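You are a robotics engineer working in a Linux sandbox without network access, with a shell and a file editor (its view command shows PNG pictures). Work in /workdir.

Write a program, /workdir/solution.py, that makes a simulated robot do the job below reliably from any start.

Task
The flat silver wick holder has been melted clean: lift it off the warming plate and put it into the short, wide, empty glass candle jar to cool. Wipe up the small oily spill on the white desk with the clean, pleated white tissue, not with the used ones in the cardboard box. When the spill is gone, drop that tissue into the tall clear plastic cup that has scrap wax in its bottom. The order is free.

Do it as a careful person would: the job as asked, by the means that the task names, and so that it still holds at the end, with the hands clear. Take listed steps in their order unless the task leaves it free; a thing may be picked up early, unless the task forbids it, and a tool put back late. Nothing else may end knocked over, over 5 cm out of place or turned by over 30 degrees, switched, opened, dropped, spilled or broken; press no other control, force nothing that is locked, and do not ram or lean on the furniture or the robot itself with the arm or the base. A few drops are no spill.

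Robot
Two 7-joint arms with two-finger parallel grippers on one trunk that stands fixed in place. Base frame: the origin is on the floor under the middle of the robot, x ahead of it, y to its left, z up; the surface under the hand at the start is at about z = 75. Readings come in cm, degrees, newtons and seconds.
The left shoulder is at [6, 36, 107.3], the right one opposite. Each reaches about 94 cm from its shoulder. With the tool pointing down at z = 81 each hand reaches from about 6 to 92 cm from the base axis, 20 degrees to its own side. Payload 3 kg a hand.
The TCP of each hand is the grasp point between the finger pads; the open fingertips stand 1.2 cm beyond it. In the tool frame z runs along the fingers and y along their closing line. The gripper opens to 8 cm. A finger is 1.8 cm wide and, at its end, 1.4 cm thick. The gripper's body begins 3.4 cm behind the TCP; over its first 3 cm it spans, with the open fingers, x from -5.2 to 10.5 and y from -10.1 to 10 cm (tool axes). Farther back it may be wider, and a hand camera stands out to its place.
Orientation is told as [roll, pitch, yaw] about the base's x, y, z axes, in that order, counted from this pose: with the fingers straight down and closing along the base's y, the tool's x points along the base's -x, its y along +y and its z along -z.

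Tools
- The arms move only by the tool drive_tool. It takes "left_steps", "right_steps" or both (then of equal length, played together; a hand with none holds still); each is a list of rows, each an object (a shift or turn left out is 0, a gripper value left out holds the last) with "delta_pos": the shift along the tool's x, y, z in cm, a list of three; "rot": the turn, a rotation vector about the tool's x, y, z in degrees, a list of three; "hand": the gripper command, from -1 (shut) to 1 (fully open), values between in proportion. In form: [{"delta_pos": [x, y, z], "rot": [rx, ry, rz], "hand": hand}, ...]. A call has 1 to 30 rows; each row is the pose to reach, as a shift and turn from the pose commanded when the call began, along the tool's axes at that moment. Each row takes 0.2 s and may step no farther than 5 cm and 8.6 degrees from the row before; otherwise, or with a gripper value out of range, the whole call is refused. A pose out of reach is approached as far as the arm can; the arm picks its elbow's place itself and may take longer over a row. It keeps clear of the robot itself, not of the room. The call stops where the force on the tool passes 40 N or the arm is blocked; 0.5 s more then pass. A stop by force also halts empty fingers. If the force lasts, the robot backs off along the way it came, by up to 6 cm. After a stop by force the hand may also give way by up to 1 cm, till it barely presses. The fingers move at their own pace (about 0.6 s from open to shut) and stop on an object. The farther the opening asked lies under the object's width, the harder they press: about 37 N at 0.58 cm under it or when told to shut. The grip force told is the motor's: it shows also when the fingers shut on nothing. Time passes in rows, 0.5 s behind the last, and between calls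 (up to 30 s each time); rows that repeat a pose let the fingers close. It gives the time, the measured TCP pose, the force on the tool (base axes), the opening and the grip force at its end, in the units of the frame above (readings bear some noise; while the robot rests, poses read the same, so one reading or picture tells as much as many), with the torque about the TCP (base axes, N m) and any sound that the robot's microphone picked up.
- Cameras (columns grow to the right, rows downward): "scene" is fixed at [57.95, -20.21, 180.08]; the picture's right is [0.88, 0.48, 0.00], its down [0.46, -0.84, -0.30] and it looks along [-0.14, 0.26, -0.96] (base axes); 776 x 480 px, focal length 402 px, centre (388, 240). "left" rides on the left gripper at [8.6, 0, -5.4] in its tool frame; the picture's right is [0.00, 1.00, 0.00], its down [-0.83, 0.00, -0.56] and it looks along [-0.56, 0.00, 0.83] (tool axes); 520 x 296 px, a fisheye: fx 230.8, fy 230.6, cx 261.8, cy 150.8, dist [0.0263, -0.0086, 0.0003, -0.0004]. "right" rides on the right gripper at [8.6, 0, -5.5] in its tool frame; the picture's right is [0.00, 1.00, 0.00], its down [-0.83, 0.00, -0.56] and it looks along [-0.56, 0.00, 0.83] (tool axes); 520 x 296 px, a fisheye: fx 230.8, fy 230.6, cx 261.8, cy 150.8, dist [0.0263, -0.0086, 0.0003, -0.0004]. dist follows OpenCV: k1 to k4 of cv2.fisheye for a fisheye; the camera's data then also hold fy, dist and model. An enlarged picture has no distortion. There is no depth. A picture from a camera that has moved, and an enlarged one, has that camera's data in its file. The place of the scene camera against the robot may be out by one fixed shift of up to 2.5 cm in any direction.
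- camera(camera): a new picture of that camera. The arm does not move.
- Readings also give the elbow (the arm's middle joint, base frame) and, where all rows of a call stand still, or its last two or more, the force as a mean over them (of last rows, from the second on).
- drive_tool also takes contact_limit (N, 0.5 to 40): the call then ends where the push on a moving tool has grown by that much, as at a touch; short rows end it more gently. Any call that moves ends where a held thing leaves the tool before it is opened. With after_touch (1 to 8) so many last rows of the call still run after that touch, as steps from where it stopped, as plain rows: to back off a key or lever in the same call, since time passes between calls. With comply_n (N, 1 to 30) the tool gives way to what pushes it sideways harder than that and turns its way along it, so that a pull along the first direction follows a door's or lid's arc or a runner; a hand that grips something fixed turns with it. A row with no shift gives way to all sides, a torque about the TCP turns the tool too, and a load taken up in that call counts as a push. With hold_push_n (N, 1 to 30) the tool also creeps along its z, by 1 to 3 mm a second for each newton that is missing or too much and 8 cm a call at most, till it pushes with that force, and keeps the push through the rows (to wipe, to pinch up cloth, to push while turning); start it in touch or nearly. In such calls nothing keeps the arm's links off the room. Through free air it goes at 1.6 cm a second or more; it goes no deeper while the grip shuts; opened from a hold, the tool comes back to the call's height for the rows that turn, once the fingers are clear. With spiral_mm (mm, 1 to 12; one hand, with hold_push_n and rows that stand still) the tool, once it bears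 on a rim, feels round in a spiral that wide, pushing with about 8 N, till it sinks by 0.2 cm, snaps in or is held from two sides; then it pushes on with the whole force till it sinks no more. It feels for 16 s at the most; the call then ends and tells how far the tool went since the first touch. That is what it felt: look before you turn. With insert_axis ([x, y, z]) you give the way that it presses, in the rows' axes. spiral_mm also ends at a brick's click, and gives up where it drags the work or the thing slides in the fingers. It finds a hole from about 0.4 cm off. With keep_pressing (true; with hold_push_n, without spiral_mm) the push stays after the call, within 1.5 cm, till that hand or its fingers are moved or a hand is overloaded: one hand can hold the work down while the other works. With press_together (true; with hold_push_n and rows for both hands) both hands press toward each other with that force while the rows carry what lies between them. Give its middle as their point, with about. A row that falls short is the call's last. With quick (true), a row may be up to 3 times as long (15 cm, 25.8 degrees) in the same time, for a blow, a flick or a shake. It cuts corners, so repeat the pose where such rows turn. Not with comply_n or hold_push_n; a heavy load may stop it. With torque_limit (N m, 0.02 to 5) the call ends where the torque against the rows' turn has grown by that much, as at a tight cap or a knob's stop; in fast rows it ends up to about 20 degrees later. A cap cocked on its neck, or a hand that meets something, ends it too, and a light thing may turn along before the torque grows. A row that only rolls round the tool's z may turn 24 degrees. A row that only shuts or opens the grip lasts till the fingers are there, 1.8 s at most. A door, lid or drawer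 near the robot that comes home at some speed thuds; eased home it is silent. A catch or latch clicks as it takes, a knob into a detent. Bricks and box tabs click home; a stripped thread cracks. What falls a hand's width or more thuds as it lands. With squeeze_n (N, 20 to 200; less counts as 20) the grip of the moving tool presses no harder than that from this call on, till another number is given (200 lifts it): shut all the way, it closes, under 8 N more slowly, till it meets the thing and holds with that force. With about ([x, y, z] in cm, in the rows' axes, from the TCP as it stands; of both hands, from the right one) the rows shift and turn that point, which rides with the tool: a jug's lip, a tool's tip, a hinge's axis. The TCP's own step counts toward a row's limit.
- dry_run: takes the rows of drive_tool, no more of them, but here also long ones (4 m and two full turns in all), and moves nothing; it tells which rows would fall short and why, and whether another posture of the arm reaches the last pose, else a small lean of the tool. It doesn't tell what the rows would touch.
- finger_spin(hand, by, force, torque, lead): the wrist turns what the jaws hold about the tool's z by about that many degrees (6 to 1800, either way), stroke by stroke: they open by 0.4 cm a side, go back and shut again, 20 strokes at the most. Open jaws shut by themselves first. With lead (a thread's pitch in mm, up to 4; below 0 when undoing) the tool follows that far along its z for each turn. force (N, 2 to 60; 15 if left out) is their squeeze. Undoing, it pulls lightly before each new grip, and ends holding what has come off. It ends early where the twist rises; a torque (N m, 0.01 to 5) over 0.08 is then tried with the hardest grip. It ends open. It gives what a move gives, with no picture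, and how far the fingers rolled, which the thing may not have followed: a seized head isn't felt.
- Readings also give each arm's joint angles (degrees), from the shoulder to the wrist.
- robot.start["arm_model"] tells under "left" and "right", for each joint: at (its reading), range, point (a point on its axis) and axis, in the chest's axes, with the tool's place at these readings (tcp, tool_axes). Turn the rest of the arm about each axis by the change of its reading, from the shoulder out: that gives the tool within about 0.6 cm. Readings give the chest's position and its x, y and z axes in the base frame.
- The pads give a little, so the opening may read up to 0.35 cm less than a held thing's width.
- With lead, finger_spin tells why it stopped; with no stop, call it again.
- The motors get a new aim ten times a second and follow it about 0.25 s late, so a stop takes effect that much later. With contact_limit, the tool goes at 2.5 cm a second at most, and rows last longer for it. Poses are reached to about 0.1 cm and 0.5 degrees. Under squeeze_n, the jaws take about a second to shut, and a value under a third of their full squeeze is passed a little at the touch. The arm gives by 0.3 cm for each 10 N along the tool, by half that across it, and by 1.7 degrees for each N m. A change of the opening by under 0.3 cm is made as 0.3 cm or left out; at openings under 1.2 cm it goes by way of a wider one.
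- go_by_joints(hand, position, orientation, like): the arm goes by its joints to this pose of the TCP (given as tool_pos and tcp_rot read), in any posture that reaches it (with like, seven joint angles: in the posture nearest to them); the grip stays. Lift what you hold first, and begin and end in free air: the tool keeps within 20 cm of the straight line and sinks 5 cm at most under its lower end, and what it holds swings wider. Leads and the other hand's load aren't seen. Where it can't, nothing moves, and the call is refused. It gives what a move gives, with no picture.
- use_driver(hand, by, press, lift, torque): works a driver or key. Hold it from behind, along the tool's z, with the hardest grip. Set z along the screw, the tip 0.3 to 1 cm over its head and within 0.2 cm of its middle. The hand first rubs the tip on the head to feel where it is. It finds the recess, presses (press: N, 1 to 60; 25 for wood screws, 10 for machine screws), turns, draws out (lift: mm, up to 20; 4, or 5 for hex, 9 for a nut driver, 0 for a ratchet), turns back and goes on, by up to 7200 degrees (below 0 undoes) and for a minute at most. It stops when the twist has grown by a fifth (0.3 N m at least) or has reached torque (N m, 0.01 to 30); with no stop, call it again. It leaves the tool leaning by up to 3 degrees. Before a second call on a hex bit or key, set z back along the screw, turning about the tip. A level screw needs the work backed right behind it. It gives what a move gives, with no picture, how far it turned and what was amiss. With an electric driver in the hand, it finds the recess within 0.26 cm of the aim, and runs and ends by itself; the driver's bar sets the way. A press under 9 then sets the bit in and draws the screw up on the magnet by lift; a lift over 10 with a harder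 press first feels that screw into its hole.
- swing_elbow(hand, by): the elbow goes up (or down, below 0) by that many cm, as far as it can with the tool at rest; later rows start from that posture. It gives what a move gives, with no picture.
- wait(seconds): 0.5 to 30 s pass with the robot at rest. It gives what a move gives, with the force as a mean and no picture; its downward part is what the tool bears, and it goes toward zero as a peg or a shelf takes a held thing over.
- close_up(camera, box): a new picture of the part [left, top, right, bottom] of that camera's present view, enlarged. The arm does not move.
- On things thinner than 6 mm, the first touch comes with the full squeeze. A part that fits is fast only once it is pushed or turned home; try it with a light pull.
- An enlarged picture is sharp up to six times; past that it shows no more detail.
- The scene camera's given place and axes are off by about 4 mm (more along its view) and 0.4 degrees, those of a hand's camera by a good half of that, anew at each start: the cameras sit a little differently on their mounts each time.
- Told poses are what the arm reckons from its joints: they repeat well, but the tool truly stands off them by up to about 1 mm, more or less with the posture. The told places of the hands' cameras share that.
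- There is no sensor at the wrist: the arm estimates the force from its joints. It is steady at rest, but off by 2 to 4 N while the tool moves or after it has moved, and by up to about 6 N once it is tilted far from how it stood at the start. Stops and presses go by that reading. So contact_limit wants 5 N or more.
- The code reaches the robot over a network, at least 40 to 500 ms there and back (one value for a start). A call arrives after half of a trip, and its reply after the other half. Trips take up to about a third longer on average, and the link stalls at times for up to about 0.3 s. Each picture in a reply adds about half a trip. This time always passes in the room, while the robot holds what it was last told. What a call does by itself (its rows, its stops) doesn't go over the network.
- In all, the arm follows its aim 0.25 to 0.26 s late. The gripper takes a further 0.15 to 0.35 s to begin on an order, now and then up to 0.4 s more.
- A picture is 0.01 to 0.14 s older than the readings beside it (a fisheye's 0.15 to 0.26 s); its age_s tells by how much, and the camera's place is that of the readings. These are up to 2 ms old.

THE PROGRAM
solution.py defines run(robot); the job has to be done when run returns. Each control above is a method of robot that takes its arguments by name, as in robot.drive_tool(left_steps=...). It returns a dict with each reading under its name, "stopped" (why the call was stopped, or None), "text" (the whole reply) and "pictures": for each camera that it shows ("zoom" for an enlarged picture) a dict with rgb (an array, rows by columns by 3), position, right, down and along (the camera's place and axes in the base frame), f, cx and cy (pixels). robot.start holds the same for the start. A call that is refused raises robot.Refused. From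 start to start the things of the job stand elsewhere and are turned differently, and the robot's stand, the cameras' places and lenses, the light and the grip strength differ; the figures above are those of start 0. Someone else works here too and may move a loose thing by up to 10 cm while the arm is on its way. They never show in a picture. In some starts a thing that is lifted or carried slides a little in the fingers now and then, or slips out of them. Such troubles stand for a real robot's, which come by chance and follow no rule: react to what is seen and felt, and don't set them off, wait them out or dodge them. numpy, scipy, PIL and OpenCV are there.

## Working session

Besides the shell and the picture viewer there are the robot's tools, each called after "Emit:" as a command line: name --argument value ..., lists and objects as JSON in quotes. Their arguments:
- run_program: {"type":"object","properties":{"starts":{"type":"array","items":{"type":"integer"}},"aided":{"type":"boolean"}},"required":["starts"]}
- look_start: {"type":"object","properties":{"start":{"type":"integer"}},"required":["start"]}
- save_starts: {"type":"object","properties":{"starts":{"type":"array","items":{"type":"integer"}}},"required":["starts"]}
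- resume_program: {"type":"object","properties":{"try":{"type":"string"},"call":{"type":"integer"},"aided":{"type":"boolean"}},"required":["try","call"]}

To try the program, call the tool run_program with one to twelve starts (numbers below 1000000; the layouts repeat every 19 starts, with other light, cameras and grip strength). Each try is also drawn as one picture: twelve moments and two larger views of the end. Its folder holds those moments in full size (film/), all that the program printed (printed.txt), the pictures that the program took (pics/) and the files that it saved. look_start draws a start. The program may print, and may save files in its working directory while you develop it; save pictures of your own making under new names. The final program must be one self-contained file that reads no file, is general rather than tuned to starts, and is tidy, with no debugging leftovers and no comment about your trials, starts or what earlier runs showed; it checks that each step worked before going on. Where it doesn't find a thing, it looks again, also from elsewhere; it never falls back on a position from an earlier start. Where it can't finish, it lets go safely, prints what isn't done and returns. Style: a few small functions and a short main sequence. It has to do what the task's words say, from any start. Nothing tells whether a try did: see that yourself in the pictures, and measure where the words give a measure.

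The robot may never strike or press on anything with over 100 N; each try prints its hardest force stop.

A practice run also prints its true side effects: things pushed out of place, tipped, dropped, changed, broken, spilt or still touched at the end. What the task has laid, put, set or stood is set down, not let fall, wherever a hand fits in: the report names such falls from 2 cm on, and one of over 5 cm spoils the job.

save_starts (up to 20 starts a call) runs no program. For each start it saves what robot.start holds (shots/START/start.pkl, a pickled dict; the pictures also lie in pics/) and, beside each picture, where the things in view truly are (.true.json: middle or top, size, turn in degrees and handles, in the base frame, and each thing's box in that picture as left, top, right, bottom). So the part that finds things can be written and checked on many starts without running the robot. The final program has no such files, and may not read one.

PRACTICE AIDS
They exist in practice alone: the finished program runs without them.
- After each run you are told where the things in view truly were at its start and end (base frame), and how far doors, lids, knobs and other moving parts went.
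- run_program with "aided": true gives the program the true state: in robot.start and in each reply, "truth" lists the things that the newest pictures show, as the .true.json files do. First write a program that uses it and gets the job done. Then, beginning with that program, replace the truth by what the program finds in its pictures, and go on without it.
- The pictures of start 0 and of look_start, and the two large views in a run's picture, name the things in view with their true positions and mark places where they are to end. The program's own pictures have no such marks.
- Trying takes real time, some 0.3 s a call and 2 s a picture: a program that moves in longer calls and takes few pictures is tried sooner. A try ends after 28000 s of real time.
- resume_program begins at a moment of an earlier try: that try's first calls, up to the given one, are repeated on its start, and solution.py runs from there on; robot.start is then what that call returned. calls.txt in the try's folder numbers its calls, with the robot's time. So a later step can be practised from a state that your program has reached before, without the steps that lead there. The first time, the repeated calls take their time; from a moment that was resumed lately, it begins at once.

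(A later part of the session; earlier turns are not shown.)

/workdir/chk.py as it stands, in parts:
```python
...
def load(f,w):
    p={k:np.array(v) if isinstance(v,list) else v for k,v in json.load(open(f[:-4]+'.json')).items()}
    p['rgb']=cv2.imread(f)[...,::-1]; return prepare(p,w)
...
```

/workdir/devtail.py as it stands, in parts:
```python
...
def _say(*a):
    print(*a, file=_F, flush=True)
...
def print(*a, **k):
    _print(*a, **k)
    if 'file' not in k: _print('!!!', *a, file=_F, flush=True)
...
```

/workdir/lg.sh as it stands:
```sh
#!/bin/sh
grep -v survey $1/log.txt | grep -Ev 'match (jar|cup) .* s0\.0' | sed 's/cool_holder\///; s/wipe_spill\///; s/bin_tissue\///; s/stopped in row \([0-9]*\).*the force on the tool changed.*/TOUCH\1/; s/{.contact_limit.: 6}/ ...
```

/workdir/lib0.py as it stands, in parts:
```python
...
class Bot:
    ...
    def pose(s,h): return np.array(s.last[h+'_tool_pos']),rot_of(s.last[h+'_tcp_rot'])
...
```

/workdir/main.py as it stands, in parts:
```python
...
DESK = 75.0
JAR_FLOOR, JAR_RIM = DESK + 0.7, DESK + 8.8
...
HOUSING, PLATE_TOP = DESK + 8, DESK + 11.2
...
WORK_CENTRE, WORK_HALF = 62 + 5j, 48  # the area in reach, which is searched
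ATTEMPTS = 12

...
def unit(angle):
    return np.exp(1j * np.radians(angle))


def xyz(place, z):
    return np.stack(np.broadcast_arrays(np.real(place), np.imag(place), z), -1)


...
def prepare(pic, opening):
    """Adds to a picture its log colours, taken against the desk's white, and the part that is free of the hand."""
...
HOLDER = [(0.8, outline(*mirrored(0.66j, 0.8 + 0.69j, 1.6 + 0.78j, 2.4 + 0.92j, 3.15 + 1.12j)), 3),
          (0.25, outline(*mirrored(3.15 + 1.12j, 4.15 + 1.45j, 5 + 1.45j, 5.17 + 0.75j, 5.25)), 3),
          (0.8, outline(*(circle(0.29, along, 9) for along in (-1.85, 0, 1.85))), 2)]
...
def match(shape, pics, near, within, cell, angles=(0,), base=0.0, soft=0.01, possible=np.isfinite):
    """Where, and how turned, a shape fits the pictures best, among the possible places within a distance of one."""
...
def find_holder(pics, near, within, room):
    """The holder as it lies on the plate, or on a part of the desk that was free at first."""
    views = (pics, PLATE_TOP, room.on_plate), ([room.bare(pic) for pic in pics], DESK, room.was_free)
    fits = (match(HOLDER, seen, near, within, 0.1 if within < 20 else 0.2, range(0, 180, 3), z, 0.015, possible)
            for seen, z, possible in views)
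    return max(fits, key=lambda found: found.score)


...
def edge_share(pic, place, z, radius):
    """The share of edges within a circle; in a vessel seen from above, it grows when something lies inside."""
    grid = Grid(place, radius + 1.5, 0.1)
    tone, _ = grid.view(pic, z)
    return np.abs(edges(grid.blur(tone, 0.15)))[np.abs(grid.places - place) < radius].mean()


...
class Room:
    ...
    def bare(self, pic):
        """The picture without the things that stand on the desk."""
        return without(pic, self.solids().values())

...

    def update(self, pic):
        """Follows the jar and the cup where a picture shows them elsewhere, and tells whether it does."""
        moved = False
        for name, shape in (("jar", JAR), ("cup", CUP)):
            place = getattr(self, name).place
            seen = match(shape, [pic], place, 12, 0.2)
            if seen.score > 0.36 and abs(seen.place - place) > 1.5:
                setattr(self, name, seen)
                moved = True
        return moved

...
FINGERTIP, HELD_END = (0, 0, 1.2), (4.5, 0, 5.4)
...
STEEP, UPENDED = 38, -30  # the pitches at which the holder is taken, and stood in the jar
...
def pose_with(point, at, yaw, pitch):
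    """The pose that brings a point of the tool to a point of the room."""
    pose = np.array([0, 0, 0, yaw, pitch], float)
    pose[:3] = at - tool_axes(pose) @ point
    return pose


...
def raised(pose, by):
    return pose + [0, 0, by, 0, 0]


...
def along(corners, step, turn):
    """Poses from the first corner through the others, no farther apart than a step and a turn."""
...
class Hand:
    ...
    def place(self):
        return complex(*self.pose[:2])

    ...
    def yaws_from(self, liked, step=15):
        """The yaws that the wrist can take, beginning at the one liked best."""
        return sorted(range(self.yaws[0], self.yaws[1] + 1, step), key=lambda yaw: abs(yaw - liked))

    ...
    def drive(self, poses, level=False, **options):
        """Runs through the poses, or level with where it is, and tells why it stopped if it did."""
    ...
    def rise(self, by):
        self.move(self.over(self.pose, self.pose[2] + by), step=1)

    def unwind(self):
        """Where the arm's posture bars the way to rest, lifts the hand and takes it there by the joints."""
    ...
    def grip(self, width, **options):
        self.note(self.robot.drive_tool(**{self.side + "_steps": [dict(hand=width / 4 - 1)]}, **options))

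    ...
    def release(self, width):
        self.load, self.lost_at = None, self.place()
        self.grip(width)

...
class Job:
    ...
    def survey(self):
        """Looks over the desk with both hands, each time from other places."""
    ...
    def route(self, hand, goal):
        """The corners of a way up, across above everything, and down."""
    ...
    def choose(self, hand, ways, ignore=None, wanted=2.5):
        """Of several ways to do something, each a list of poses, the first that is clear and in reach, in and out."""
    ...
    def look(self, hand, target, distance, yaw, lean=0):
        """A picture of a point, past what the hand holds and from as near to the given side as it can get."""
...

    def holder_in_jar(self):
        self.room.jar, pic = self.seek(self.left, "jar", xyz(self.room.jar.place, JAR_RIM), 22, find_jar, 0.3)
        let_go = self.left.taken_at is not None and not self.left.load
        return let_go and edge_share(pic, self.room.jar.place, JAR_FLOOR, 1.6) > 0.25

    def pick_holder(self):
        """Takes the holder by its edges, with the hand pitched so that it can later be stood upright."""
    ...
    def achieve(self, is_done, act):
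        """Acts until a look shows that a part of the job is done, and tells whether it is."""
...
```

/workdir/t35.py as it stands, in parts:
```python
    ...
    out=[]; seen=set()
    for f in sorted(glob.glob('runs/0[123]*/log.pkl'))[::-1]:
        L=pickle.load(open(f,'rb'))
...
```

```bash
cd /workdir && cat > e_drop.py <<'E'

# dev: let go of the holder somewhere on the way to the jar, note how it comes to rest, take pictures; go on while the program recovers
import random as _rnd
def _run(robot):
    rnd = _rnd.Random(str(robot.start['left_tool_pos']) + 'b')
    job = Job(robot); job.survey(); hand = job.left; out = []
    for k in range(5):
        for attempt in range(4):
            try:
                if job.room is None: job.survey()
                job.pick_holder(); break
            except Trouble as t: _say('TROUBLE', t); hand.unwind()
        if not hand.load: _say('RESULT not recovered'); break
        _say('RESULT taken')
        jar = job.room.jar.place
        stages = (0.3, JAR_RIM - 2), (1.8, JAR_FLOOR)
        ways = ([pose_with(HELD_END, xyz(jar - aside * unit(yaw), z), yaw, UPENDED) for aside, z in stages] for yaw in hand.yaws_from(hand.pose[3]))
        entry, floor = job.choose(hand, ways, "jar")
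        rows = along([hand.pose, *job.route(hand, raised(entry, 6))], 3, 6); f = rnd.uniform(.25, .9)
        try: hand.drive(rows[:int(len(rows) * f)])
        except Trouble: _say('natural')
        hand.release(hand.width + .4); robot.wait(seconds=1); hand.grip(5); hand.rise(5)
        lost = hand.lost_at
        job.look(hand, xyz(lost, DESK + 4), 26, -80)
        t = _T['waxy wick holder']; pl = job.room.plate
        if t['centre'][2] > 70:
            p = complex(*t['centre'][:2])
            for yaw in (-150, -20): job.look(hand, xyz(p, DESK + 4), 24, yaw)
        t = _T['waxy wick holder']; p = complex(*t['centre'][:2]); loc = (p - pl.place) / unit(pl.angle)
        _say(f"RESULT f{f:.2f} call {robot.n} rest z{t['centre'][2]} tilt {t.get('tilt')} plate({loc.real:.1f},{loc.imag:.1f}) jar {abs(p - jar):.1f}")
        if abs(p - jar) < 3 or t['centre'][2] < 70: break
E
cat main.py devtail.py e_drop.py > solution.py && python3 -m py_compile solution.py
```

```text
(no output)
```

Emit:
run_program --starts '[0,2,5,7,10,12,13,15,16,18]' --aided true

```text
start 0: the program ran to its end; ended at 190 s after 145 calls; force stops 0; side effects: none; picture: runs/043_start0/film.png
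truly, at the start (base frame, cm): waxy wick holder middle [68.7, 14.8, 86.5], turned -86.0 degrees; empty candle jar middle [37.4, 27.8, 79.4], turned 67.0 degrees; tissue middle [63.9, -12.7, 75.5], its own corners [[56.7, -11.7, 75.0], [62.5, -19.8, 75.2], [71.1, -13.8, 75.4], [65.1, -5.5, 75.0]], 85% lying open; plastic cup middle [63.8, -26.2, 82.5], turned -7.0 degrees; warming plate dial middle [60.2, 17.5, 79.5], turned to 0.0 degrees (shut 0.0, open 210.0); warming plate middle [69.1, 20.1, 80.6], turned -82.0 degrees; warming plate switch middle [71.8, 5.6, 80.6], turned to -0.0 degrees (shut 0.0, open 24.0); front box flap middle [92.1, 3.1, 97.4], turned to 181.1 degrees (shut 0.0, open 200.0); used tissue middle [97.8, 2.9, 95.9], its own corners [[95.9, 3.3, 98.5], [96.5, 1.3, 97.9], [101.2, -0.5, 94.3], [97.9, 7.5, 95.4]], 90% lying open
truly, at the end (base frame, cm): waxy wick holder middle [58.5, 18.5, 75.4], turned -92.0 degrees; empty candle jar middle [37.4, 27.8, 79.4], turned 67.0 degrees; tissue middle [63.9, -12.7, 75.5], its own corners [[56.7, -11.7, 75.0], [62.5, -19.8, 75.2], [71.1, -13.8, 75.4], [65.1, -5.5, 75.0]], 85% lying open; plastic cup middle [63.8, -26.2, 82.5], turned -7.0 degrees; warming plate dial middle [60.2, 17.5, 79.5], turned to 0.0 degrees (shut 0.0, open 210.0); warming plate middle [69.1, 20.1, 80.6], turned -82.0 degrees; warming plate switch middle [71.8, 5.6, 80.6], turned to -0.0 degrees (shut 0.0, open 24.0); front box flap middle [92.1, 3.1, 97.4], turned to 181.1 degrees (shut 0.0, open 200.0); tare key middle [91.8, 22.9, 76.8], slid to -0.0 (shut 0.0, open 0.2); heat gun middle [65.0, 50.2, 77.4], turned -103.0 degrees; used tissue middle [97.8, 2.9, 95.9], its own corners [[95.9, 3.3, 98.5], [96.5, 1.3,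 97.9], [101.2, -0.5, 94.3], [97.9, 7.5, 95.4]], 90% lying open; heat gun switch middle [65.8, 54.1, 80.3], turned to -0.0 degrees (shut 0.0, open 24.0); pressed bale of shredded paper middle [100.7, 8.8, 90.4], turned -88.0 degrees
truly, parts that move: warming plate dial turns from 0 (shut) to 210 (open) degrees: 0 at the start, 0 to 0 on the way, 0 at the end; warming plate switch turns from 0 (shut) to 24 (open) degrees: -0 at the start, -0 to -0 on the way, -0 at the end; front box flap turns from 0 (shut) to 200 (open) degrees: 181.1 at the start, 181.1 to 181.1 on the way, 181.1 at the end; heat gun switch turns from 0 (shut) to 24 (open) degrees: -0 at the start, -0 to -0 on the way, -0 at the end; left box flap turns from 0 (shut) to 200 (open) degrees: 158.1 at the start, 158.1 to 158.1 on the way, 158.1 at the end; right box flap turns from 0 (shut) to 200 (open) degrees: 136.1 at the start, 136.1 to 136.1 on the way, 136.1 at the end; tare key slides from 0 (shut) to 2 (open) mm: -0 at the start, -0 to -0 on the way, -0 at the end

start 2: the program ran to its end; ended at 302 s after 148 calls; force stops 0; side effects: none; picture: runs/043_start2/film.png
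truly, at the start (base frame, cm): waxy wick holder middle [55.7, 35.3, 86.6], turned -81.0 degrees; empty candle jar middle [40.8, 39.5, 79.4], turned 175.0 degrees; tissue middle [53.9, -2.7, 75.5], its own corners [[46.7, -1.7, 75.0], [52.5, -9.8, 75.2], [61.1, -3.8, 75.4], [55.1, 4.5, 75.0]], 85% lying open; plastic cup middle [77.5, -8.0, 82.5], turned -84.0 degrees; warming plate dial middle [50.2, 27.5, 79.5], turned to 0.0 degrees (shut 0.0, open 210.0); warming plate middle [59.1, 30.1, 80.6], turned -82.0 degrees
truly, at the end (base frame, cm): waxy wick holder middle [40.9, 37.5, 80.6], turned -40.0 degrees; empty candle jar middle [40.8, 39.5, 79.4], turned 175.0 degrees; tissue middle [53.9, -2.7, 75.5], its own corners [[46.7, -1.7, 75.0], [52.5, -9.8, 75.2], [61.1, -3.8, 75.4], [55.1, 4.5, 75.0]], 85% lying open; plastic cup middle [77.5, -8.0, 82.5], turned -84.0 degrees; warming plate dial middle [50.2, 27.5, 79.5], turned to -0.0 degrees (shut 0.0, open 210.0); warming plate middle [59.1, 30.1, 80.6], turned -82.0 degrees; heat gun middle [55.0, 60.2, 77.4], turned -103.0 degrees; warming plate switch middle [61.8, 15.6, 80.6], turned to -0.0 degrees (shut 0.0, open 24.0); warming plate cord middle [58.5, 33.9, 56.7]; tare key middle [81.8, 32.9, 76.8], slid to -0.0 (shut 0.0, open 0.2); fan rotor middle [47.3, -76.0, 82.4], turned to 0.0 degrees (shut 0.0, open 360.0); fan head middle [47.4, -77.1, 82.4], turned to -0.0 degrees (shut 0.0, open 25.0)
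truly, parts that move: warming plate dial turns from 0 (shut) to 210 (open) degrees: 0 at the start, 0 to 0 on the way, -0 at the end; warming plate switch turns from 0 (shut) to 24 (open) degrees: -0 at the start, -0 to -0 on the way, -0 at the end; front box flap turns from 0 (shut) to 200 (open) degrees: 181.1 at the start, 181.1 to 181.1 on the way, 181.1 at the end; left box flap turns from 0 (shut) to 200 (open) degrees: 158.1 at the start, 158.1 to 158.1 on the way, 158.1 at the end; tare key slides from 0 (shut) to 2 (open) mm: -0 at the start, -0 to -0 on the way, -0 at the end; right box flap turns from 0 (shut) to 200 (open) degrees: 136.1 at the start, 136.1 to 136.1 on the way, 136.1 at the end; back box flap turns from 0 (shut) to 200 (open) degrees: 89 at the start, 89 to 89 on the way, 89 at the end; heat gun switch turns from 0 (shut) to 24 (open) degrees: -0 at the start, -0 to -0 on the way, -0 at the end

start 5: the program ran to its end; ended at 311 s after 167 calls; force stops 0; side effects: none; picture: runs/043_start5/film.png
truly, at the start (base frame, cm): waxy wick holder middle [62.7, 17.0, 86.6], turned -113.0 degrees; empty candle jar middle [34.2, 19.8, 79.4], turned 24.0 degrees; tissue middle [58.9, -12.7, 75.5], its own corners [[51.7, -11.7, 75.0], [57.5, -19.8, 75.2], [66.1, -13.8, 75.4], [60.1, -5.5, 75.0]], 85% lying open; plastic cup middle [80.8, -22.1, 82.5], turned 146.0 degrees; warming plate middle [64.1, 20.1, 80.6], turned -82.0 degrees; warming plate dial middle [55.2, 17.5, 79.5], turned to 0.0 degrees (shut 0.0, open 210.0); front box flap middle [87.1, 3.1, 97.4], turned to 181.1 degrees (shut 0.0, open 200.0); used tissue middle [92.8, 2.9, 95.9], its own corners [[90.9, 3.3, 98.5], [91.5, 1.3, 97.9], [96.2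, -0.5, 94.3], [92.9, 7.4, 95.4]], 90% lying open; left box flap middle [99.4, 19.0, 98.8], turned to 158.1 degrees (shut 0.0, open 200.0)
truly, at the end (base frame, cm): waxy wick holder middle [47.5, 10.2, 75.4], turned -110.0 degrees; empty candle jar middle [34.2, 19.8, 79.4], turned 24.0 degrees; tissue middle [58.9, -12.7, 75.5], its own corners [[51.7, -11.7, 75.0], [57.5, -19.8, 75.2], [66.1, -13.8, 75.4], [60.1, -5.5, 75.0]], 85% lying open; plastic cup middle [80.8, -22.1, 82.5], turned 146.0 degrees; warming plate dial middle [55.2, 17.5, 79.5], turned to 0.0 degrees (shut 0.0, open 210.0); warming plate switch middle [66.8, 5.5, 80.6], turned to -0.0 degrees (shut 0.0, open 24.0); warming plate middle [64.1, 20.1, 80.6], turned -82.0 degrees; heat gun middle [60.0, 50.2, 77.4], turned -103.0 degrees; front box flap middle [87.1, 3.1, 97.4], turned to 181.1 degrees (shut 0.0, open 200.0)
truly, parts that move: warming plate dial turns from 0 (shut) to 210 (open) degrees: 0 at the start, 0 to 0 on the way, 0 at the end; front box flap turns from 0 (shut) to 200 (open) degrees: 181.1 at the start, 181.1 to 181.1 on the way, 181.1 at the end; left box flap turns from 0 (shut) to 200 (open) degrees: 158.1 at the start, 158.1 to 158.1 on the way, 158.1 at the end; heat gun switch turns from 0 (shut) to 24 (open) degrees: -0 at the start, -0 to -0 on the way, -0 at the end; warming plate switch turns from 0 (shut) to 24 (open) degrees: -0 at the start, -0 to -0 on the way, -0 at the end; right box flap turns from 0 (shut) to 200 (open) degrees: 136.1 at the start, 136.1 to 136.1 on the way, 136.1 at the end; tare key slides from 0 (shut) to 2 (open) mm: -0 at the start, -0 to -0 on the way, -0 at the end

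start 7: the program ran to its end; ended at 392 s after 205 calls; force stops 0; side effects: wick holder was dropped, not set down; picture: runs/043_start7/film.png
truly, at the start (base frame, cm): waxy wick holder middle [65.6, 16.1, 86.6], turned 27.0 degrees; empty candle jar middle [33.1, 5.0, 79.4], turned 178.0 degrees; tissue middle [58.9, -12.7, 75.5], its own corners [[51.7, -11.7, 75.0], [57.5, -19.8, 75.2], [66.1, -13.8, 75.4], [60.1, -5.5, 75.0]], 85% lying open; plastic cup middle [74.6, -7.8, 82.5], turned -120.0 degrees; warming plate dial middle [55.2, 17.5, 79.5], turned to 0.0 degrees (shut 0.0, open 210.0); warming plate middle [64.1, 20.1, 80.6], turned -82.0 degrees; warming plate switch middle [66.8, 5.5, 80.6], turned to -0.0 degrees (shut 0.0, open 24.0); front box flap middle [87.1, 3.1, 97.4], turned to 181.1 degrees (shut 0.0, open 200.0); heat gun middle [60.0, 50.2, 77.4], turned -103.0 degrees
truly, at the end (base frame, cm): waxy wick holder middle [45.2, 18.8, 75.4], turned -159.0 degrees; empty candle jar middle [33.1, 5.0, 79.4], turned 178.0 degrees; tissue middle [58.9, -12.7, 75.5], its own corners [[51.7, -11.7, 75.0], [57.5, -19.8, 75.2], [66.1, -13.8, 75.4], [60.1, -5.5, 75.0]], 85% lying open; plastic cup middle [74.6, -7.8, 82.5], turned -120.0 degrees; warming plate dial middle [55.2, 17.5, 79.5], turned to 0.0 degrees (shut 0.0, open 210.0); warming plate middle [64.1, 20.1, 80.6], turned -82.0 degrees; warming plate switch middle [66.8, 5.5, 80.6], turned to -0.0 degrees (shut 0.0, open 24.0); heat gun middle [60.0, 50.2, 77.4], turned -103.0 degrees; heat gun switch middle [60.8, 54.0, 80.3], turned to -0.0 degrees (shut 0.0, open 24.0); front box flap middle [87.1, 3.1, 97.4], turned to 181.1 degrees (shut 0.0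, open 200.0)
truly, parts that move: warming plate dial turns from 0 (shut) to 210 (open) degrees: 0 at the start, 0 to 0 on the way, 0 at the end; warming plate switch turns from 0 (shut) to 24 (open) degrees: -0 at the start, -0 to -0 on the way, -0 at the end; front box flap turns from 0 (shut) to 200 (open) degrees: 181.1 at the start, 181.1 to 181.1 on the way, 181.1 at the end; heat gun switch turns from 0 (shut) to 24 (open) degrees: -0 at the start, -0 to -0 on the way, -0 at the end; left box flap turns from 0 (shut) to 200 (open) degrees: 158.1 at the start, 158.1 to 158.1 on the way, 158.1 at the end; right box flap turns from 0 (shut) to 200 (open) degrees: 136.1 at the start, 136.1 to 136.1 on the way, 136.1 at the end; tare key slides from 0 (shut) to 2 (open) mm: -0 at the start, -0 to -0 on the way, -0 at the end

start 10: the program ran to its end; ended at 483 s after 220 calls; force stops 0; side effects: none; picture: runs/043_start10/film.png
truly, at the start (base frame, cm): waxy wick holder middle [62.3, 28.2, 86.6], turned 162.0 degrees; empty candle jar middle [33.7, 32.2, 79.4], turned -93.0 degrees; tissue middle [58.9, -7.7, 75.5], its own corners [[51.7, -6.7, 75.0], [57.5, -14.8, 75.2], [66.1, -8.8, 75.4], [60.1, -0.5, 75.0]], 85% lying open; plastic cup middle [81.4, -17.6, 82.5], turned -48.0 degrees; front box flap middle [87.1, 8.1, 97.4], turned to 181.1 degrees (shut 0.0, open 200.0); right box flap middle [100.5, -5.9, 100.2], turned to 136.1 degrees (shut 0.0, open 200.0); warming plate dial middle [55.2, 22.5, 79.5], turned to 0.0 degrees (shut 0.0, open 210.0); warming plate middle [64.1, 25.1, 80.6], turned -82.0 degrees; warming plate switch middle [66.8, 10.5, 80.6], turned to -0.0 degrees (shut 0.0, open 24.0); used tissue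 middle [92.8, 7.9, 95.9], its own corners [[90.9, 8.3, 98.5], [91.5, 6.3, 97.9], [96.2, 4.5, 94.3], [92.9, 12.4, 95.4]], 90% lying open
truly, at the end (base frame, cm): waxy wick holder middle [5.7, 18.6, 5.0], turned -160.0 degrees; empty candle jar middle [33.7, 32.2, 79.4], turned -93.0 degrees; tissue middle [58.9, -7.7, 75.5], its own corners [[51.7, -6.7, 75.0], [57.5, -14.8, 75.2], [66.1, -8.8, 75.4], [60.1, -0.5, 75.0]], 85% lying open; plastic cup middle [81.4, -17.6, 82.5], turned -48.0 degrees; warming plate dial middle [55.2, 22.5, 79.5], turned to 0.0 degrees (shut 0.0, open 210.0); warming plate middle [64.1, 25.1, 80.6], turned -82.0 degrees; warming plate switch middle [66.8, 10.5, 80.6], turned to -0.0 degrees (shut 0.0, open 24.0); heat gun middle [60.0, 55.2, 77.4], turned -103.0 degrees
truly, parts that move: front box flap turns from 0 (shut) to 200 (open) degrees: 181.1 at the start, 181.1 to 181.1 on the way, 181.1 at the end; right box flap turns from 0 (shut) to 200 (open) degrees: 136.1 at the start, 136.1 to 136.1 on the way, 136.1 at the end; warming plate dial turns from 0 (shut) to 210 (open) degrees: 0 at the start, 0 to 0 on the way, 0 at the end; warming plate switch turns from 0 (shut) to 24 (open) degrees: -0 at the start, -0 to -0 on the way, -0 at the end; left box flap turns from 0 (shut) to 200 (open) degrees: 158.1 at the start, 158.1 to 158.1 on the way, 158.1 at the end; tare key slides from 0 (shut) to 2 (open) mm: -0 at the start, -0 to -0 on the way, -0 at the end; heat gun switch turns from 0 (shut) to 24 (open) degrees: -0 at the start, -0 to -0 on the way, -0 at the end

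start 12: the program ran to its end; ended at 576 s after 322 calls; force stops 0; side effects: tissue was laid on the spill, not wiped over it; picture: runs/043_start12/film.png
truly, at the start (base frame, cm): waxy wick holder middle [68.7, 26.9, 86.6], turned 8.0 degrees; empty candle jar middle [38.3, -5.0, 79.4], turned -48.0 degrees; tissue middle [63.9, -12.7, 75.5], its own corners [[56.7, -11.7, 75.0], [62.5, -19.8, 75.2], [71.1, -13.8, 75.4], [65.1, -5.5, 75.0]], 85% lying open; plastic cup middle [88.7, -25.7, 82.5], turned -110.0 degrees; warming plate dial middle [60.2, 17.5, 79.5], turned to 0.0 degrees (shut 0.0, open 210.0); warming plate middle [69.1, 20.1, 80.6], turned -82.0 degrees
truly, at the end (base frame, cm): waxy wick holder middle [47.7, -16.9, 75.4], turned 129.0 degrees; empty candle jar middle [38.3, -5.0, 79.4], turned -48.0 degrees; tissue middle [48.5, -8.6, 75.5], its own corners [[51.7, -13.7, 77.2], [43.3, -12.7, 75.0], [46.8, -3.0, 75.1], [53.2, -4.0, 75.1]], 68% lying open; plastic cup middle [88.7, -25.7, 82.5], turned -110.0 degrees; warming plate switch middle [71.8, 5.5, 80.6], turned to -0.0 degrees (shut 0.0, open 24.0); warming plate dial middle [60.2, 17.5, 79.5], turned to 0.0 degrees (shut 0.0, open 210.0); warming plate middle [69.1, 20.1, 80.6], turned -82.0 degrees
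truly, parts that move: warming plate dial turns from 0 (shut) to 210 (open) degrees: 0 at the start, 0 to 0 on the way, 0 at the end; warming plate switch turns from 0 (shut) to 24 (open) degrees: -0 at the start, -0 to -0 on the way, -0 at the end; front box flap turns from 0 (shut) to 200 (open) degrees: 181.1 at the start, 181.1 to 181.1 on the way, 181.1 at the end; heat gun switch turns from 0 (shut) to 24 (open) degrees: -0 at the start, -0 to -0 on the way, -0 at the end; tare key slides from 0 (shut) to 2 (open) mm: -0 at the start, -0 to -0 on the way, -0 at the end; right box flap turns from 0 (shut) to 200 (open) degrees: 136.1 at the start, 136.1 to 136.1 on the way, 136.1 at the end; left box flap turns from 0 (shut) to 200 (open) degrees: 158.1 at the start, 158.1 to 158.1 on the way, 158.1 at the end

start 13: the program ran to its end; ended at 518 s after 267 calls; force stops 0; side effects: none; picture: runs/043_start13/film.png
truly, at the start (base frame, cm): waxy wick holder middle [69.4, 15.1, 86.6], turned 155.0 degrees; empty candle jar middle [42.1, 2.5, 79.4], turned 55.0 degrees; tissue middle [63.9, -12.7, 75.5], its own corners [[56.7, -11.7, 75.0], [62.5, -19.8, 75.2], [71.1, -13.8, 75.4], [65.1, -5.5, 75.0]], 85% lying open; plastic cup middle [80.8, -24.9, 82.5], turned -16.0 degrees; warming plate dial middle [60.2, 17.5, 79.5], turned to 0.0 degrees (shut 0.0, open 210.0); warming plate middle [69.1, 20.1, 80.6], turned -82.0 degrees; warming plate switch middle [71.8, 5.6, 80.6], turned to -0.0 degrees (shut 0.0, open 24.0)
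truly, at the end (base frame, cm): waxy wick holder middle [43.4, 11.9, 75.4], turned 33.0 degrees; empty candle jar middle [42.1, 2.5, 79.4], turned 55.0 degrees; tissue middle [63.9, -12.7, 75.5], its own corners [[56.7, -11.7, 75.0], [62.5, -19.8, 75.2], [71.1, -13.8, 75.4], [65.1, -5.5, 75.0]], 85% lying open; plastic cup middle [80.8, -24.9, 82.5], turned -16.0 degrees; warming plate dial middle [60.2, 17.5, 79.5], turned to 0.0 degrees (shut 0.0, open 210.0); warming plate middle [69.1, 20.1, 80.6], turned -82.0 degrees; warming plate switch middle [71.8, 5.6, 80.6], turned to -0.0 degrees (shut 0.0, open 24.0)
truly, parts that move: warming plate dial turns from 0 (shut) to 210 (open) degrees: 0 at the start, 0 to 0 on the way, 0 at the end; warming plate switch turns from 0 (shut) to 24 (open) degrees: -0 at the start, -0 to -0 on the way, -0 at the end; front box flap turns from 0 (shut) to 200 (open) degrees: 181.1 at the start, 181.1 to 181.1 on the way, 181.1 at the end; heat gun switch turns from 0 (shut) to 24 (open) degrees: -0 at the start, -0 to -0 on the way, -0 at the end; left box flap turns from 0 (shut) to 200 (open) degrees: 158.1 at the start, 158.1 to 158.1 on the way, 158.1 at the end; tare key slides from 0 (shut) to 2 (open) mm: -0 at the start, -0 to -0 on the way, -0 at the end; right box flap turns from 0 (shut) to 200 (open) degrees: 136.1 at the start, 136.1 to 136.1 on the way, 136.1 at the end

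start 15: the program ran to its end; ended at 537 s after 258 calls; force stops 1, the hardest at 40 N; side effects: none; picture: runs/043_start15/film.png
truly, at the start (base frame, cm): waxy wick holder middle [62.3, 17.9, 86.6], turned 71.0 degrees; empty candle jar middle [41.6, 24.4, 79.4], turned -45.0 degrees; tissue middle [58.9, -12.7, 75.5], its own corners [[51.7, -11.7, 75.0], [57.5, -19.8, 75.2], [66.1, -13.8, 75.4], [60.1, -5.5, 75.0]], 85% lying open; plastic cup middle [78.1, -20.8, 82.5], turned 107.0 degrees; warming plate dial middle [55.2, 17.5, 79.5], turned to 0.0 degrees (shut 0.0, open 210.0); warming plate middle [64.1, 20.1, 80.6], turned -82.0 degrees; warming plate switch middle [66.8, 5.5, 80.6], turned to -0.0 degrees (shut 0.0, open 24.0)
truly, at the end (base frame, cm): waxy wick holder middle [37.1, 18.3, 75.4], turned 111.0 degrees; empty candle jar middle [41.6, 24.4, 79.4], turned -45.0 degrees; tissue middle [58.9, -12.7, 75.5], its own corners [[51.7, -11.7, 75.0], [57.5, -19.8, 75.2], [66.1, -13.8, 75.4], [60.1, -5.5, 75.0]], 85% lying open; plastic cup middle [78.1, -20.8, 82.5], turned 107.0 degrees; warming plate dial middle [55.2, 17.5, 79.5], turned to 0.0 degrees (shut 0.0, open 210.0); warming plate middle [64.1, 20.1, 80.6], turned -82.0 degrees; warming plate switch middle [66.8, 5.5, 80.6], turned to -0.0 degrees (shut 0.0, open 24.0); heat gun middle [60.0, 50.2, 77.4], turned -103.0 degrees; heat gun switch middle [60.8, 54.0, 80.3], turned to -0.0 degrees (shut 0.0, open 24.0)
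truly, parts that move: warming plate dial turns from 0 (shut) to 210 (open) degrees: 0 at the start, 0 to 0 on the way, 0 at the end; warming plate switch turns from 0 (shut) to 24 (open) degrees: -0 at the start, -0 to -0 on the way, -0 at the end; front box flap turns from 0 (shut) to 200 (open) degrees: 181.1 at the start, 181.1 to 181.1 on the way, 181.1 at the end; heat gun switch turns from 0 (shut) to 24 (open) degrees: -0 at the start, -0 to -0 on the way, -0 at the end; left box flap turns from 0 (shut) to 200 (open) degrees: 158.1 at the start, 158.1 to 158.1 on the way, 158.1 at the end; right box flap turns from 0 (shut) to 200 (open) degrees: 136.1 at the start, 136.1 to 136.1 on the way, 136.1 at the end; tare key slides from 0 (shut) to 2 (open) mm: -0 at the start, -0 to -0 on the way, -0 at the end

start 16: the program ran to its end; ended at 237 s after 117 calls; force stops 0; side effects: none; picture: runs/043_start16/film.png
truly, at the start (base frame, cm): waxy wick holder middle [64.9, 15.2, 86.6], turned -149.0 degrees; empty candle jar middle [46.3, 14.5, 79.4], turned -81.0 degrees; tissue middle [58.9, -12.7, 75.5], its own corners [[51.7, -11.7, 75.0], [57.5, -19.8, 75.2], [66.1, -13.8, 75.4], [60.1, -5.5, 75.0]], 85% lying open; plastic cup middle [78.8, -29.2, 82.5], turned 150.0 degrees; warming plate dial middle [55.2, 17.5, 79.5], turned to 0.0 degrees (shut 0.0, open 210.0); warming plate middle [64.1, 20.1, 80.6], turned -82.0 degrees; front box flap middle [87.1, 3.1, 97.4], turned to 181.1 degrees (shut 0.0, open 200.0)
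truly, at the end (base frame, cm): waxy wick holder middle [46.3, 14.7, 84.1], turned 44.0 degrees; empty candle jar middle [46.3, 14.5, 79.4], turned -81.0 degrees; tissue middle [58.9, -12.7, 75.5], its own corners [[51.7, -11.7, 75.0], [57.5, -19.8, 75.2], [66.1, -13.8, 75.4], [60.1, -5.5, 75.0]], 85% lying open; plastic cup middle [78.8, -29.2, 82.5], turned 150.0 degrees; warming plate dial middle [55.2, 17.5, 79.5], turned to 0.0 degrees (shut 0.0, open 210.0); warming plate middle [64.1, 20.1, 80.6], turned -82.0 degrees; warming plate switch middle [66.8, 5.6, 80.6], turned to -0.0 degrees (shut 0.0, open 24.0); front box flap middle [87.1, 3.1, 97.4], turned to 181.1 degrees (shut 0.0, open 200.0); heat gun middle [60.0, 50.2, 77.4], turned -103.0 degrees; heat gun switch middle [60.8, 54.1, 80.3], turned to -0.0 degrees (shut 0.0, open 24.0); used tissue middle [92.8, 2.9, 95.9], its own corners [[90.9, 3.3, 98.5], [91.5, 1.3, 97.9], [96.2, -0.5, 94.3], [92.9, 7.5, 95.4]], 90% lying open
truly, parts that move: warming plate dial turns from 0 (shut) to 210 (open) degrees: 0 at the start, 0 to 0 on the way, 0 at the end; front box flap turns from 0 (shut) to 200 (open) degrees: 181.1 at the start, 181.1 to 181.1 on the way, 181.1 at the end; heat gun switch turns from 0 (shut) to 24 (open) degrees: -0 at the start, -0 to -0 on the way, -0 at the end; left box flap turns from 0 (shut) to 200 (open) degrees: 158.1 at the start, 158.1 to 158.1 on the way, 158.1 at the end; warming plate switch turns from 0 (shut) to 24 (open) degrees: -0 at the start, -0 to -0 on the way, -0 at the end; right box flap turns from 0 (shut) to 200 (open) degrees: 136.1 at the start, 136.1 to 136.1 on the way, 136.1 at the end; tare key slides from 0 (shut) to 2 (open) mm: -0 at the start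, -0 to -0 on the way, -0 at the end

start 18: the program ran to its end; ended at 170 s after 144 calls; force stops 0; side effects: none; picture: runs/043_start18/film.png
truly, at the start (base frame, cm): waxy wick holder middle [66.8, 17.7, 86.6], turned -80.0 degrees; empty candle jar middle [45.9, 27.3, 79.4], turned 45.0 degrees; tissue middle [58.9, -12.7, 75.5], its own corners [[51.7, -11.7, 75.0], [57.5, -19.8, 75.2], [66.1, -13.8, 75.4], [60.1, -5.5, 75.0]], 85% lying open; plastic cup middle [71.8, -17.4, 82.5], turned -26.0 degrees; warming plate dial middle [55.2, 17.5, 79.5], turned to 0.0 degrees (shut 0.0, open 210.0); warming plate middle [64.1, 20.1, 80.6], turned -82.0 degrees; front box flap middle [87.1, 3.1, 97.4], turned to 181.1 degrees (shut 0.0, open 200.0)
truly, at the end (base frame, cm): waxy wick holder middle [52.1, 24.2, 75.4], turned 102.0 degrees; empty candle jar middle [45.9, 27.3, 79.4], turned 45.0 degrees; tissue middle [58.9, -12.7, 75.5], its own corners [[51.7, -11.7, 75.0], [57.5, -19.8, 75.2], [66.1, -13.8, 75.4], [60.1, -5.5, 75.0]], 85% lying open; plastic cup middle [71.8, -17.4, 82.5], turned -26.0 degrees; warming plate dial middle [55.2, 17.5, 79.5], turned to 0.0 degrees (shut 0.0, open 210.0); warming plate middle [64.1, 20.1, 80.6], turned -82.0 degrees; warming plate switch middle [66.8, 5.5, 80.6], turned to -0.0 degrees (shut 0.0, open 24.0); heat gun middle [60.0, 50.2, 77.4], turned -103.0 degrees; tare key middle [86.8, 22.9, 76.8], slid to -0.0 (shut 0.0, open 0.2); heat gun switch middle [60.8, 54.0, 80.3], turned to -0.0 degrees (shut 0.0, open 24.0); front box flap middle [87.1, 3.1, 97.4], turned to 181.1 degrees (shut 0.0, open 200.0); used tissue middle [92.8, 2.9, 95.9], its own corners [[90.9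, 3.3, 98.5], [91.5, 1.3, 97.9], [96.2, -0.5, 94.3], [92.9, 7.4, 95.4]], 90% lying open; pressed bale of shredded paper middle [95.7, 8.8, 90.4], turned -88.0 degrees
truly, parts that move: warming plate dial turns from 0 (shut) to 210 (open) degrees: 0 at the start, 0 to 0 on the way, 0 at the end; front box flap turns from 0 (shut) to 200 (open) degrees: 181.1 at the start, 181.1 to 181.1 on the way, 181.1 at the end; warming plate switch turns from 0 (shut) to 24 (open) degrees: -0 at the start, -0 to -0 on the way, -0 at the end; heat gun switch turns from 0 (shut) to 24 (open) degrees: -0 at the start, -0 to -0 on the way, -0 at the end; left box flap turns from 0 (shut) to 200 (open) degrees: 158.1 at the start, 158.1 to 158.1 on the way, 158.1 at the end; right box flap turns from 0 (shut) to 200 (open) degrees: 136.1 at the start, 136.1 to 136.1 on the way, 136.1 at the end; tare key slides from 0 (shut) to 2 (open) mm: -0 at the start, -0 to -0 on the way, -0 at the end
```

```bash
cd /workdir; for d in runs/043_*; do echo == $d; grep -E 'RESULT|TROUBLE|natural' $d/log.txt | sed 's/RESULT //; s/TROUBLE the //; s/wick holder //' | tr '\n' ';' | cut -c1-900; echo; done
```

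```text
== runs/043_start0
taken;f0.44 call 61 rest z75.4 tilt 0 plate(-0.5,10.5) jar 22.9;left hand has no clear way;left hand has no clear way;left hand has no clear way;left hand has no clear way;not recovered;

== runs/043_start10
taken;f0.74 call 68 rest z75.4 tilt 0 plate(-5.6,16.2) jar 20.7;is not to be seen;had to be slid into the open;taken;f0.70 call 161 rest z75.4 tilt 180 plate(-7.3,19.5) jar 21.0;had to be slid into the open;taken;f0.62 call 220 rest z5.0 tilt 0 plate(2.4,58.6) jar 31.2;

== runs/043_start12
taken;f0.86 call 61 rest z75.4 tilt 180 plate(-22.5,16.9) jar 17.1;taken;natural;f0.61 call 110 rest z75.4 tilt 0 plate(-27.4,18.3) jar 17.1;had to be slid into the open;taken;f0.78 call 165 rest z75.4 tilt 179 plate(-33.7,26.7) jar 15.0;is not to be seen;is not to be seen;is not to be seen;is not to be seen;not recovered;

== runs/043_start13
taken;f0.51 call 62 rest z75.4 tilt 180 plate(-10.7,16.2) jar 13.4;had to be slid into the open;holder is not in the fingers;taken;natural;f0.67 call 143 rest z75.4 tilt 0 plate(10.7,18.3) jar 27.1;taken;f0.29 call 179 rest z75.4 tilt 0 plate(10.5,18.4) jar 26.9;taken;f0.56 call 215 rest z75.4 tilt 0 plate(2.1,22.7) jar 17.4;had to be slid into the open;taken;f0.58 call 267 rest z75.4 tilt 0 plate(-5.0,26.5) jar 9.5;

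== runs/043_start15
is no longer where it was;taken;f0.84 call 74 rest z75.4 tilt 180 plate(-6.8,29.1) jar 16.2;is not to be seen;taken;f0.35 call 150 rest z75.4 tilt 0 plate(-3.0,29.3) jar 13.1;taken;f0.59 call 186 rest z75.4 tilt 0 plate(-4.5,31.1) jar 15.3;taken;f0.55 call 222 rest z75.4 tilt 0 plate(-0.8,28.4) jar 10.7;taken;f0.50 call 258 rest z75.4 tilt 0 plate(1.5,26.6) jar 7.9;

== runs/043_start16
taken;f0.32 call 65 rest z75.4 tilt 180 plate(-9.9,18.7) jar 6.7;had to be slid into the open;taken;f0.62 call 117 rest z84.1 tilt 179 plate(-3.1,18.4) jar 0.4;

== runs/043_start18
taken;f0.47 call 61 rest z75.4 tilt 180 plate(5.4,11.2) jar 7.2;left hand has no clear way;left hand has no clear way;left hand has no clear way;left hand has no clear way;not recovered;

== runs/043_start2
taken;f0.66 call 61 rest z75.4 tilt 180 plate(-5.2,13.7) jar 17.2;had to be slid into the open;had to be slid into the open;had to be slid into the open;taken;f0.74 call 148 rest z80.6 tilt 65 plate(9.2,16.7) jar 2.5;

== runs/043_start5
is no longer where it was;taken;f0.52 call 74 rest z75.4 tilt 0 plate(-1.5,14.2) jar 16.0;had to be slid into the open;had to be slid into the open;had to be slid into the open;holder is not in the fingers;not recovered;

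== runs/043_start7
taken;f0.42 call 61 rest z75.4 tilt 0 plate(0.8,16.6) jar 20.0;taken;f0.78 call 97 rest z75.4 tilt 0 plate(4.0,27.7) jar 15.5;taken;f0.44 call 133 rest z75.4 tilt 0 plate(1.7,28.5) jar 13.1;taken;f0.28 call 169 rest z75.4 tilt 0 plate(1.5,28.3) jar 13.0;taken;f0.75 call 205 rest z75.4 tilt 0 plate(1.2,18.9) jar 18.4;
```

```bash
cd /workdir && cat > t45.py <<'E'
import glob,pickle,numpy as np
from main import *
R=[]
for d in sorted(glob.glob('runs/0[1234]*_start*')):
    try: L=pickle.load(open(d+'/log.pkl','rb'))
    except Exception: continue
    if not L or not isinstance(L[0],dict): continue
    for k,e in enumerate(L):
        T=e['truth']
        if e.get('side')!='left' or 'waxy wick holder' not in T or 'empty candle jar' not in T or 0.8<e['width']<2: continue
        if not ('holder_in_jar' in e['chain'] or ('043_start16' in d and k>=len(L)-3) or (d.endswith('043_start2') and k>=len(L)-3)) or 'survey' in e['chain']: continue
        jar=complex(*T['empty candle jar']['centre'][:2]); h=T['waxy wick holder']['centre']
        st='out' if abs(complex(*h[:2])-jar)>3.5 else 'rim' if h[2]>83 else 'in'
        if st=='out' and len([r for r in R if r[0]=='out'])>40: continue
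        pic=prepare(e['pic'],e['width'])
        f=match(HOLDER,[pic],jar,3,.1,range(0,180,3),JAR_RIM,.015)
        R.append((st,d[5:],f.score,edge_share(pic,jar,JAR_FLOOR,1.6)))
for s in ('out','in','rim'):
    v=np.array([r[2:] for r in R if r[0]==s]); print(s,len(v),v.min(0).round(2),np.percentile(v,90,axis=0).round(2),v.max(0).round(2))
print([(r[1],round(r[2],2)) for r in R if r[0]=='rim'])
E
python3 t45.py
```

```text
out 41 [0.09 0.03] [0.17 0.08] [0.19 0.14]
in 42 [0.11 0.43] [0.17 0.81] [0.2  0.86]
rim 3 [0.24 0.36] [0.36 0.46] [0.37 0.47]
[('043_start16', np.float32(0.24)), ('043_start16', np.float32(0.37)), ('043_start16', np.float32(0.33))]
```

```bash
cd /workdir && python3 - <<'E'
s=open('main.py').read()
s=s.replace('''    """The holder as it lies on the plate, or on a part of the desk that was free at first."""
    views = (pics, PLATE_TOP, room.on_plate), ([room.bare(pic) for pic in pics], DESK, room.was_free)
''','''    """The holder as it lies on the plate, across the jar's rim, or on a part of the desk that was free at first."""
    views = ((pics, PLATE_TOP, room.on_plate), (pics, JAR_RIM, room.over_jar),
             ([room.bare(pic) for pic in pics], DESK, room.was_free))
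''')
s=s.replace('''    def update(self, pic):
''','''    def over_jar(self, places):
        return np.abs(places - self.jar.place) < 3

    def update(self, pic):
''')
s=s.replace('''        let_go = self.left.taken_at is not None and not self.left.load
        return let_go and edge_share(pic, self.room.jar.place, JAR_FLOOR, 1.6) > 0.25
''','''        jar, let_go = self.room.jar.place, self.left.taken_at is not None and not self.left.load
        filled = let_go and edge_share(pic, jar, JAR_FLOOR, 1.6) > 0.25
        return filled and find_holder([pic], jar, 3, self.room).score < 0.28
''')
s=s.replace('ATTEMPTS = 12','ATTEMPTS = 20')
open('main.py','w').write(s)
E
cat > e_jar.py <<'E'

def _run(robot):
    robot.start = robot.wait(seconds=.5)
    job = Job(robot); job.survey()
    job.left.taken_at = job.left.pose; job.left.lost_at = job.room.jar.place
    print(job.achieve(job.holder_in_jar, job.place_holder), job.achieve(job.hands_clear, job.withdraw))
E
cat main.py devtail.py e_jar.py > solution.py
```

```text
(no output)
```

Emit:
resume_program --try "043_start16" --call 117 --aided true

```text
start 16: the program ran to its end; ended at 544 s after 132 calls; force stops 0; side effects: none; picture: runs/044_start16/film.png
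truly, at the start (base frame, cm): waxy wick holder middle [64.9, 15.2, 86.6], turned -149.0 degrees; empty candle jar middle [46.3, 14.5, 79.4], turned -81.0 degrees; tissue middle [58.9, -12.7, 75.5], its own corners [[51.7, -11.7, 75.0], [57.5, -19.8, 75.2], [66.1, -13.8, 75.4], [60.1, -5.5, 75.0]], 85% lying open; plastic cup middle [78.8, -29.2, 82.5], turned 150.0 degrees; warming plate dial middle [55.2, 17.5, 79.5], turned to 0.0 degrees (shut 0.0, open 210.0); warming plate middle [64.1, 20.1, 80.6], turned -82.0 degrees; front box flap middle [87.1, 3.1, 97.4], turned to 181.1 degrees (shut 0.0, open 200.0)
truly, at the end (base frame, cm): waxy wick holder middle [44.9, 14.2, 79.6], turned 129.0 degrees; empty candle jar middle [44.7, 14.4, 79.4], turned -83.0 degrees; tissue middle [58.9, -12.7, 75.5], its own corners [[51.7, -11.7, 75.0], [57.5, -19.8, 75.2], [66.1, -13.8, 75.4], [60.1, -5.5, 75.0]], 85% lying open; plastic cup middle [78.8, -29.2, 82.5], turned 150.0 degrees; heat gun switch middle [60.8, 54.1, 80.3], turned to -0.0 degrees (shut 0.0, open 24.0); heat gun cord middle [64.8, 75.1, 94.7]; heat gun middle [60.0, 50.2, 77.4], turned -103.0 degrees
truly, parts that move: warming plate dial turns from 0 (shut) to 210 (open) degrees: 0 at the start, 0 to 0 on the way, 0 at the end; front box flap turns from 0 (shut) to 200 (open) degrees: 181.1 at the start, 181.1 to 181.1 on the way, 181.1 at the end; heat gun switch turns from 0 (shut) to 24 (open) degrees: -0 at the start, -0 to -0 on the way, -0 at the end; left box flap turns from 0 (shut) to 200 (open) degrees: 158.1 at the start, 158.1 to 158.1 on the way, 158.1 at the end; right box flap turns from 0 (shut) to 200 (open) degrees: 136.1 at the start, 136.1 to 136.1 on the way, 136.1 at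 the end; warming plate switch turns from 0 (shut) to 24 (open) degrees: -0 at the start, -0 to -0 on the way, -0 at the end; tare key slides from 0 (shut) to 2 (open) mm: -0 at the start, -0 to -0 on the way, -0 at the end
Looking again: the holder is not in the fingers
Looking again: the holder is not in the fingers
Looking again: the holder is not in the fingers
True True
```

```bash
cd /workdir && W=170 ./lg.sh runs/044_start16 | grep -v dry: | grep -v 'match [jc]' | cut -c1-170 | head -40; cat > e_rim.py <<'E'

def _run(robot):
    robot.start = robot.wait(seconds=.5)
    job = Job(robot)
    job.right.lost_at = job.right.place()
    print(job.achieve(job.tissue_in_cup, job.drop_tissue), job.achieve(job.hands_clear, job.withdraw))
E
cat main.py devtail.py e_rim.py > solution.py
```

```text
 match plate (63.6,20.6) a99 s0.61 err 0.7
 match box (87.2,3.0) a3 s0.68 err 0.1
 find_tissue tissue (59.2,-12.2) a38 s0.52 z75.0 err 0.6
 find_spill (42.2,-17.8) a0 s0.15 z75.0 
27 279s achieve/holder_in_jar/seek/look/travel/travel right 9 [44.93, -47.94, 115.04] [0 0 0] w 8.0 0.0 F [ 0 0 -1] q 134 -3 72 -13 
28 281s achieve/holder_in_jar/seek/look/travel left 8 [50.23, 13.41, 96.51] [ 0 34 -15] w 5.02 0.1 F [1 2 1] q 107 2 87 10 
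30 picture 8 achieve/holder_in_jar/seek/look
 edge_share 0.45178053 
 find_holder holder (46.4,14.7) a45 s0.36 z83.8 err 0.1
31 287s achieve/place_holder/pick_holder left 1 [50.28, 13.39, 96.5] [ 0 34 -15] w 5.02 0.0 F [1 3 1] q 107 2 87 10 
33 290s achieve/place_holder/pick_holder/seek/look/travel left 10 [47.27, 10.48, 90.79] [ 0 34 -75] w 5.02 0.0 F [1 1 2] q 118 -25 75 -21 
35 picture 9 achieve/place_holder/pick_holder/seek/look
 find_holder holder (46.1,14.7) a45 s0.40 z83.8 err 0.1
37 303s achieve/place_holder/pick_holder/close_in/travel left 11 [44.96, 13.6, 93.29] [ 0 38 -135] w 5.02 0.0 F [-1 -1 3] q 145 -55 47 -52 
39 picture 10 achieve/place_holder/pick_holder/close_in
 find_holder holder (46.4,15.0) a45 s0.39 z83.8 err 0.3
40 313s achieve/place_holder/pick_holder/close_in left 12 CL [45.36, 13.83, 87.85] [ 0 38 -136] w 5.02 0.0 F [-1 -1 3] q 144 -64 45 -43 
42 picture 11 achieve/place_holder/pick_holder/close_in
 find_holder holder (46.4,15.0) a45 s0.35 z83.8 err 0.3
43 326s achieve/place_holder/pick_holder left 4 CL [45.25, 13.89, 86.24] [ 0 38 -135] w 5.02 0.1 F [0 0 1] q 143 -67 45 -39 
44 328s achieve/place_holder/pick_holder left 15 CL [45.28, 13.87, 85.34] [ 0 38 -135] w 5.0 0.0 F [-1 0 4] q 143 -68 45 -39 TOUCH9
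45 329s achieve/place_holder/pick_holder left 1 [45.25, 13.87, 85.34] [ 0 38 -135] w 5.04 0.4 F [-2 -1 3] q 143 -69 44 -38 
 moved waxy wick holder [46.3, 14.7, 84.1] -> [46.2, 14.3, 84.1] 39.0 179
46 331s achieve/place_holder/pick_holder left 1 {'squeeze_n': 25} [45.29, 13.78, 85.36] [ 0 38 -135] w 0.0 18.2 F [-2 1 4] q 143 -68 44 -38 
!!! Looking again: the holder is not in the fingers
50 333s achieve/holder_in_jar/seek/look/travel left 4 [43.22, 11.8, 96.56] [ 0 34 -135] w 0.0 18.9 F [0 0 0] q 145 -43 48 -60 
52 picture 12 achieve/holder_in_jar/seek/look
 edge_share 0.40894777 
 find_holder holder (46.3,14.7) a39 s0.29 z83.8 err 0.3
53 339s achieve/place_holder/pick_holder left 1 [43.25, 11.79, 96.54] [ 0 34 -135] w 4.98 0.0 F [0 0 0] q 145 -43 48 -60 
55 342s achieve/place_holder/pick_holder/seek/look/travel left 10 [46.33, 9.75, 90.74] [ 0 34 -75] w 4.98 0.0 F [0 0 3] q 118 -25 74 -19 
57 picture 13 achieve/place_holder/pick_holder/seek/look
 find_holder holder (46.1,14.5) a39 s0.41 z83.8 err 0.1
59 357s achieve/place_holder/pick_holder/close_in/travel left 14 [44.81, 13.45, 93.33] [ 0 38 -141] w 4.98 0.0 F [-1 -1 3] q 147 -58 43 -55 
61 picture 14 achieve/place_holder/pick_holder/close_in
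 find_holder holder (46.4,14.7) a39 s0.40 z83.8 err 0.3
62 372s achieve/place_holder/pick_holder/close_in left 11 CL [45.17, 13.6, 87.79] [ 0 38 -141] w 4.98 0.0 F [-2 0 3] q 145 -69 41 -43 
64 picture 15 achieve/place_holder/pick_holder/close_in
 find_holder holder (46.4,14.7) a39 s0.37 z83.8 err 0.3
65 385s achieve/place_holder/pick_holder left 4 CL [45.09, 13.63, 86.32] [ 0 38 -141] w 4.98 0.1 F [-1 0 3] q 145 -71 41 -42 
```

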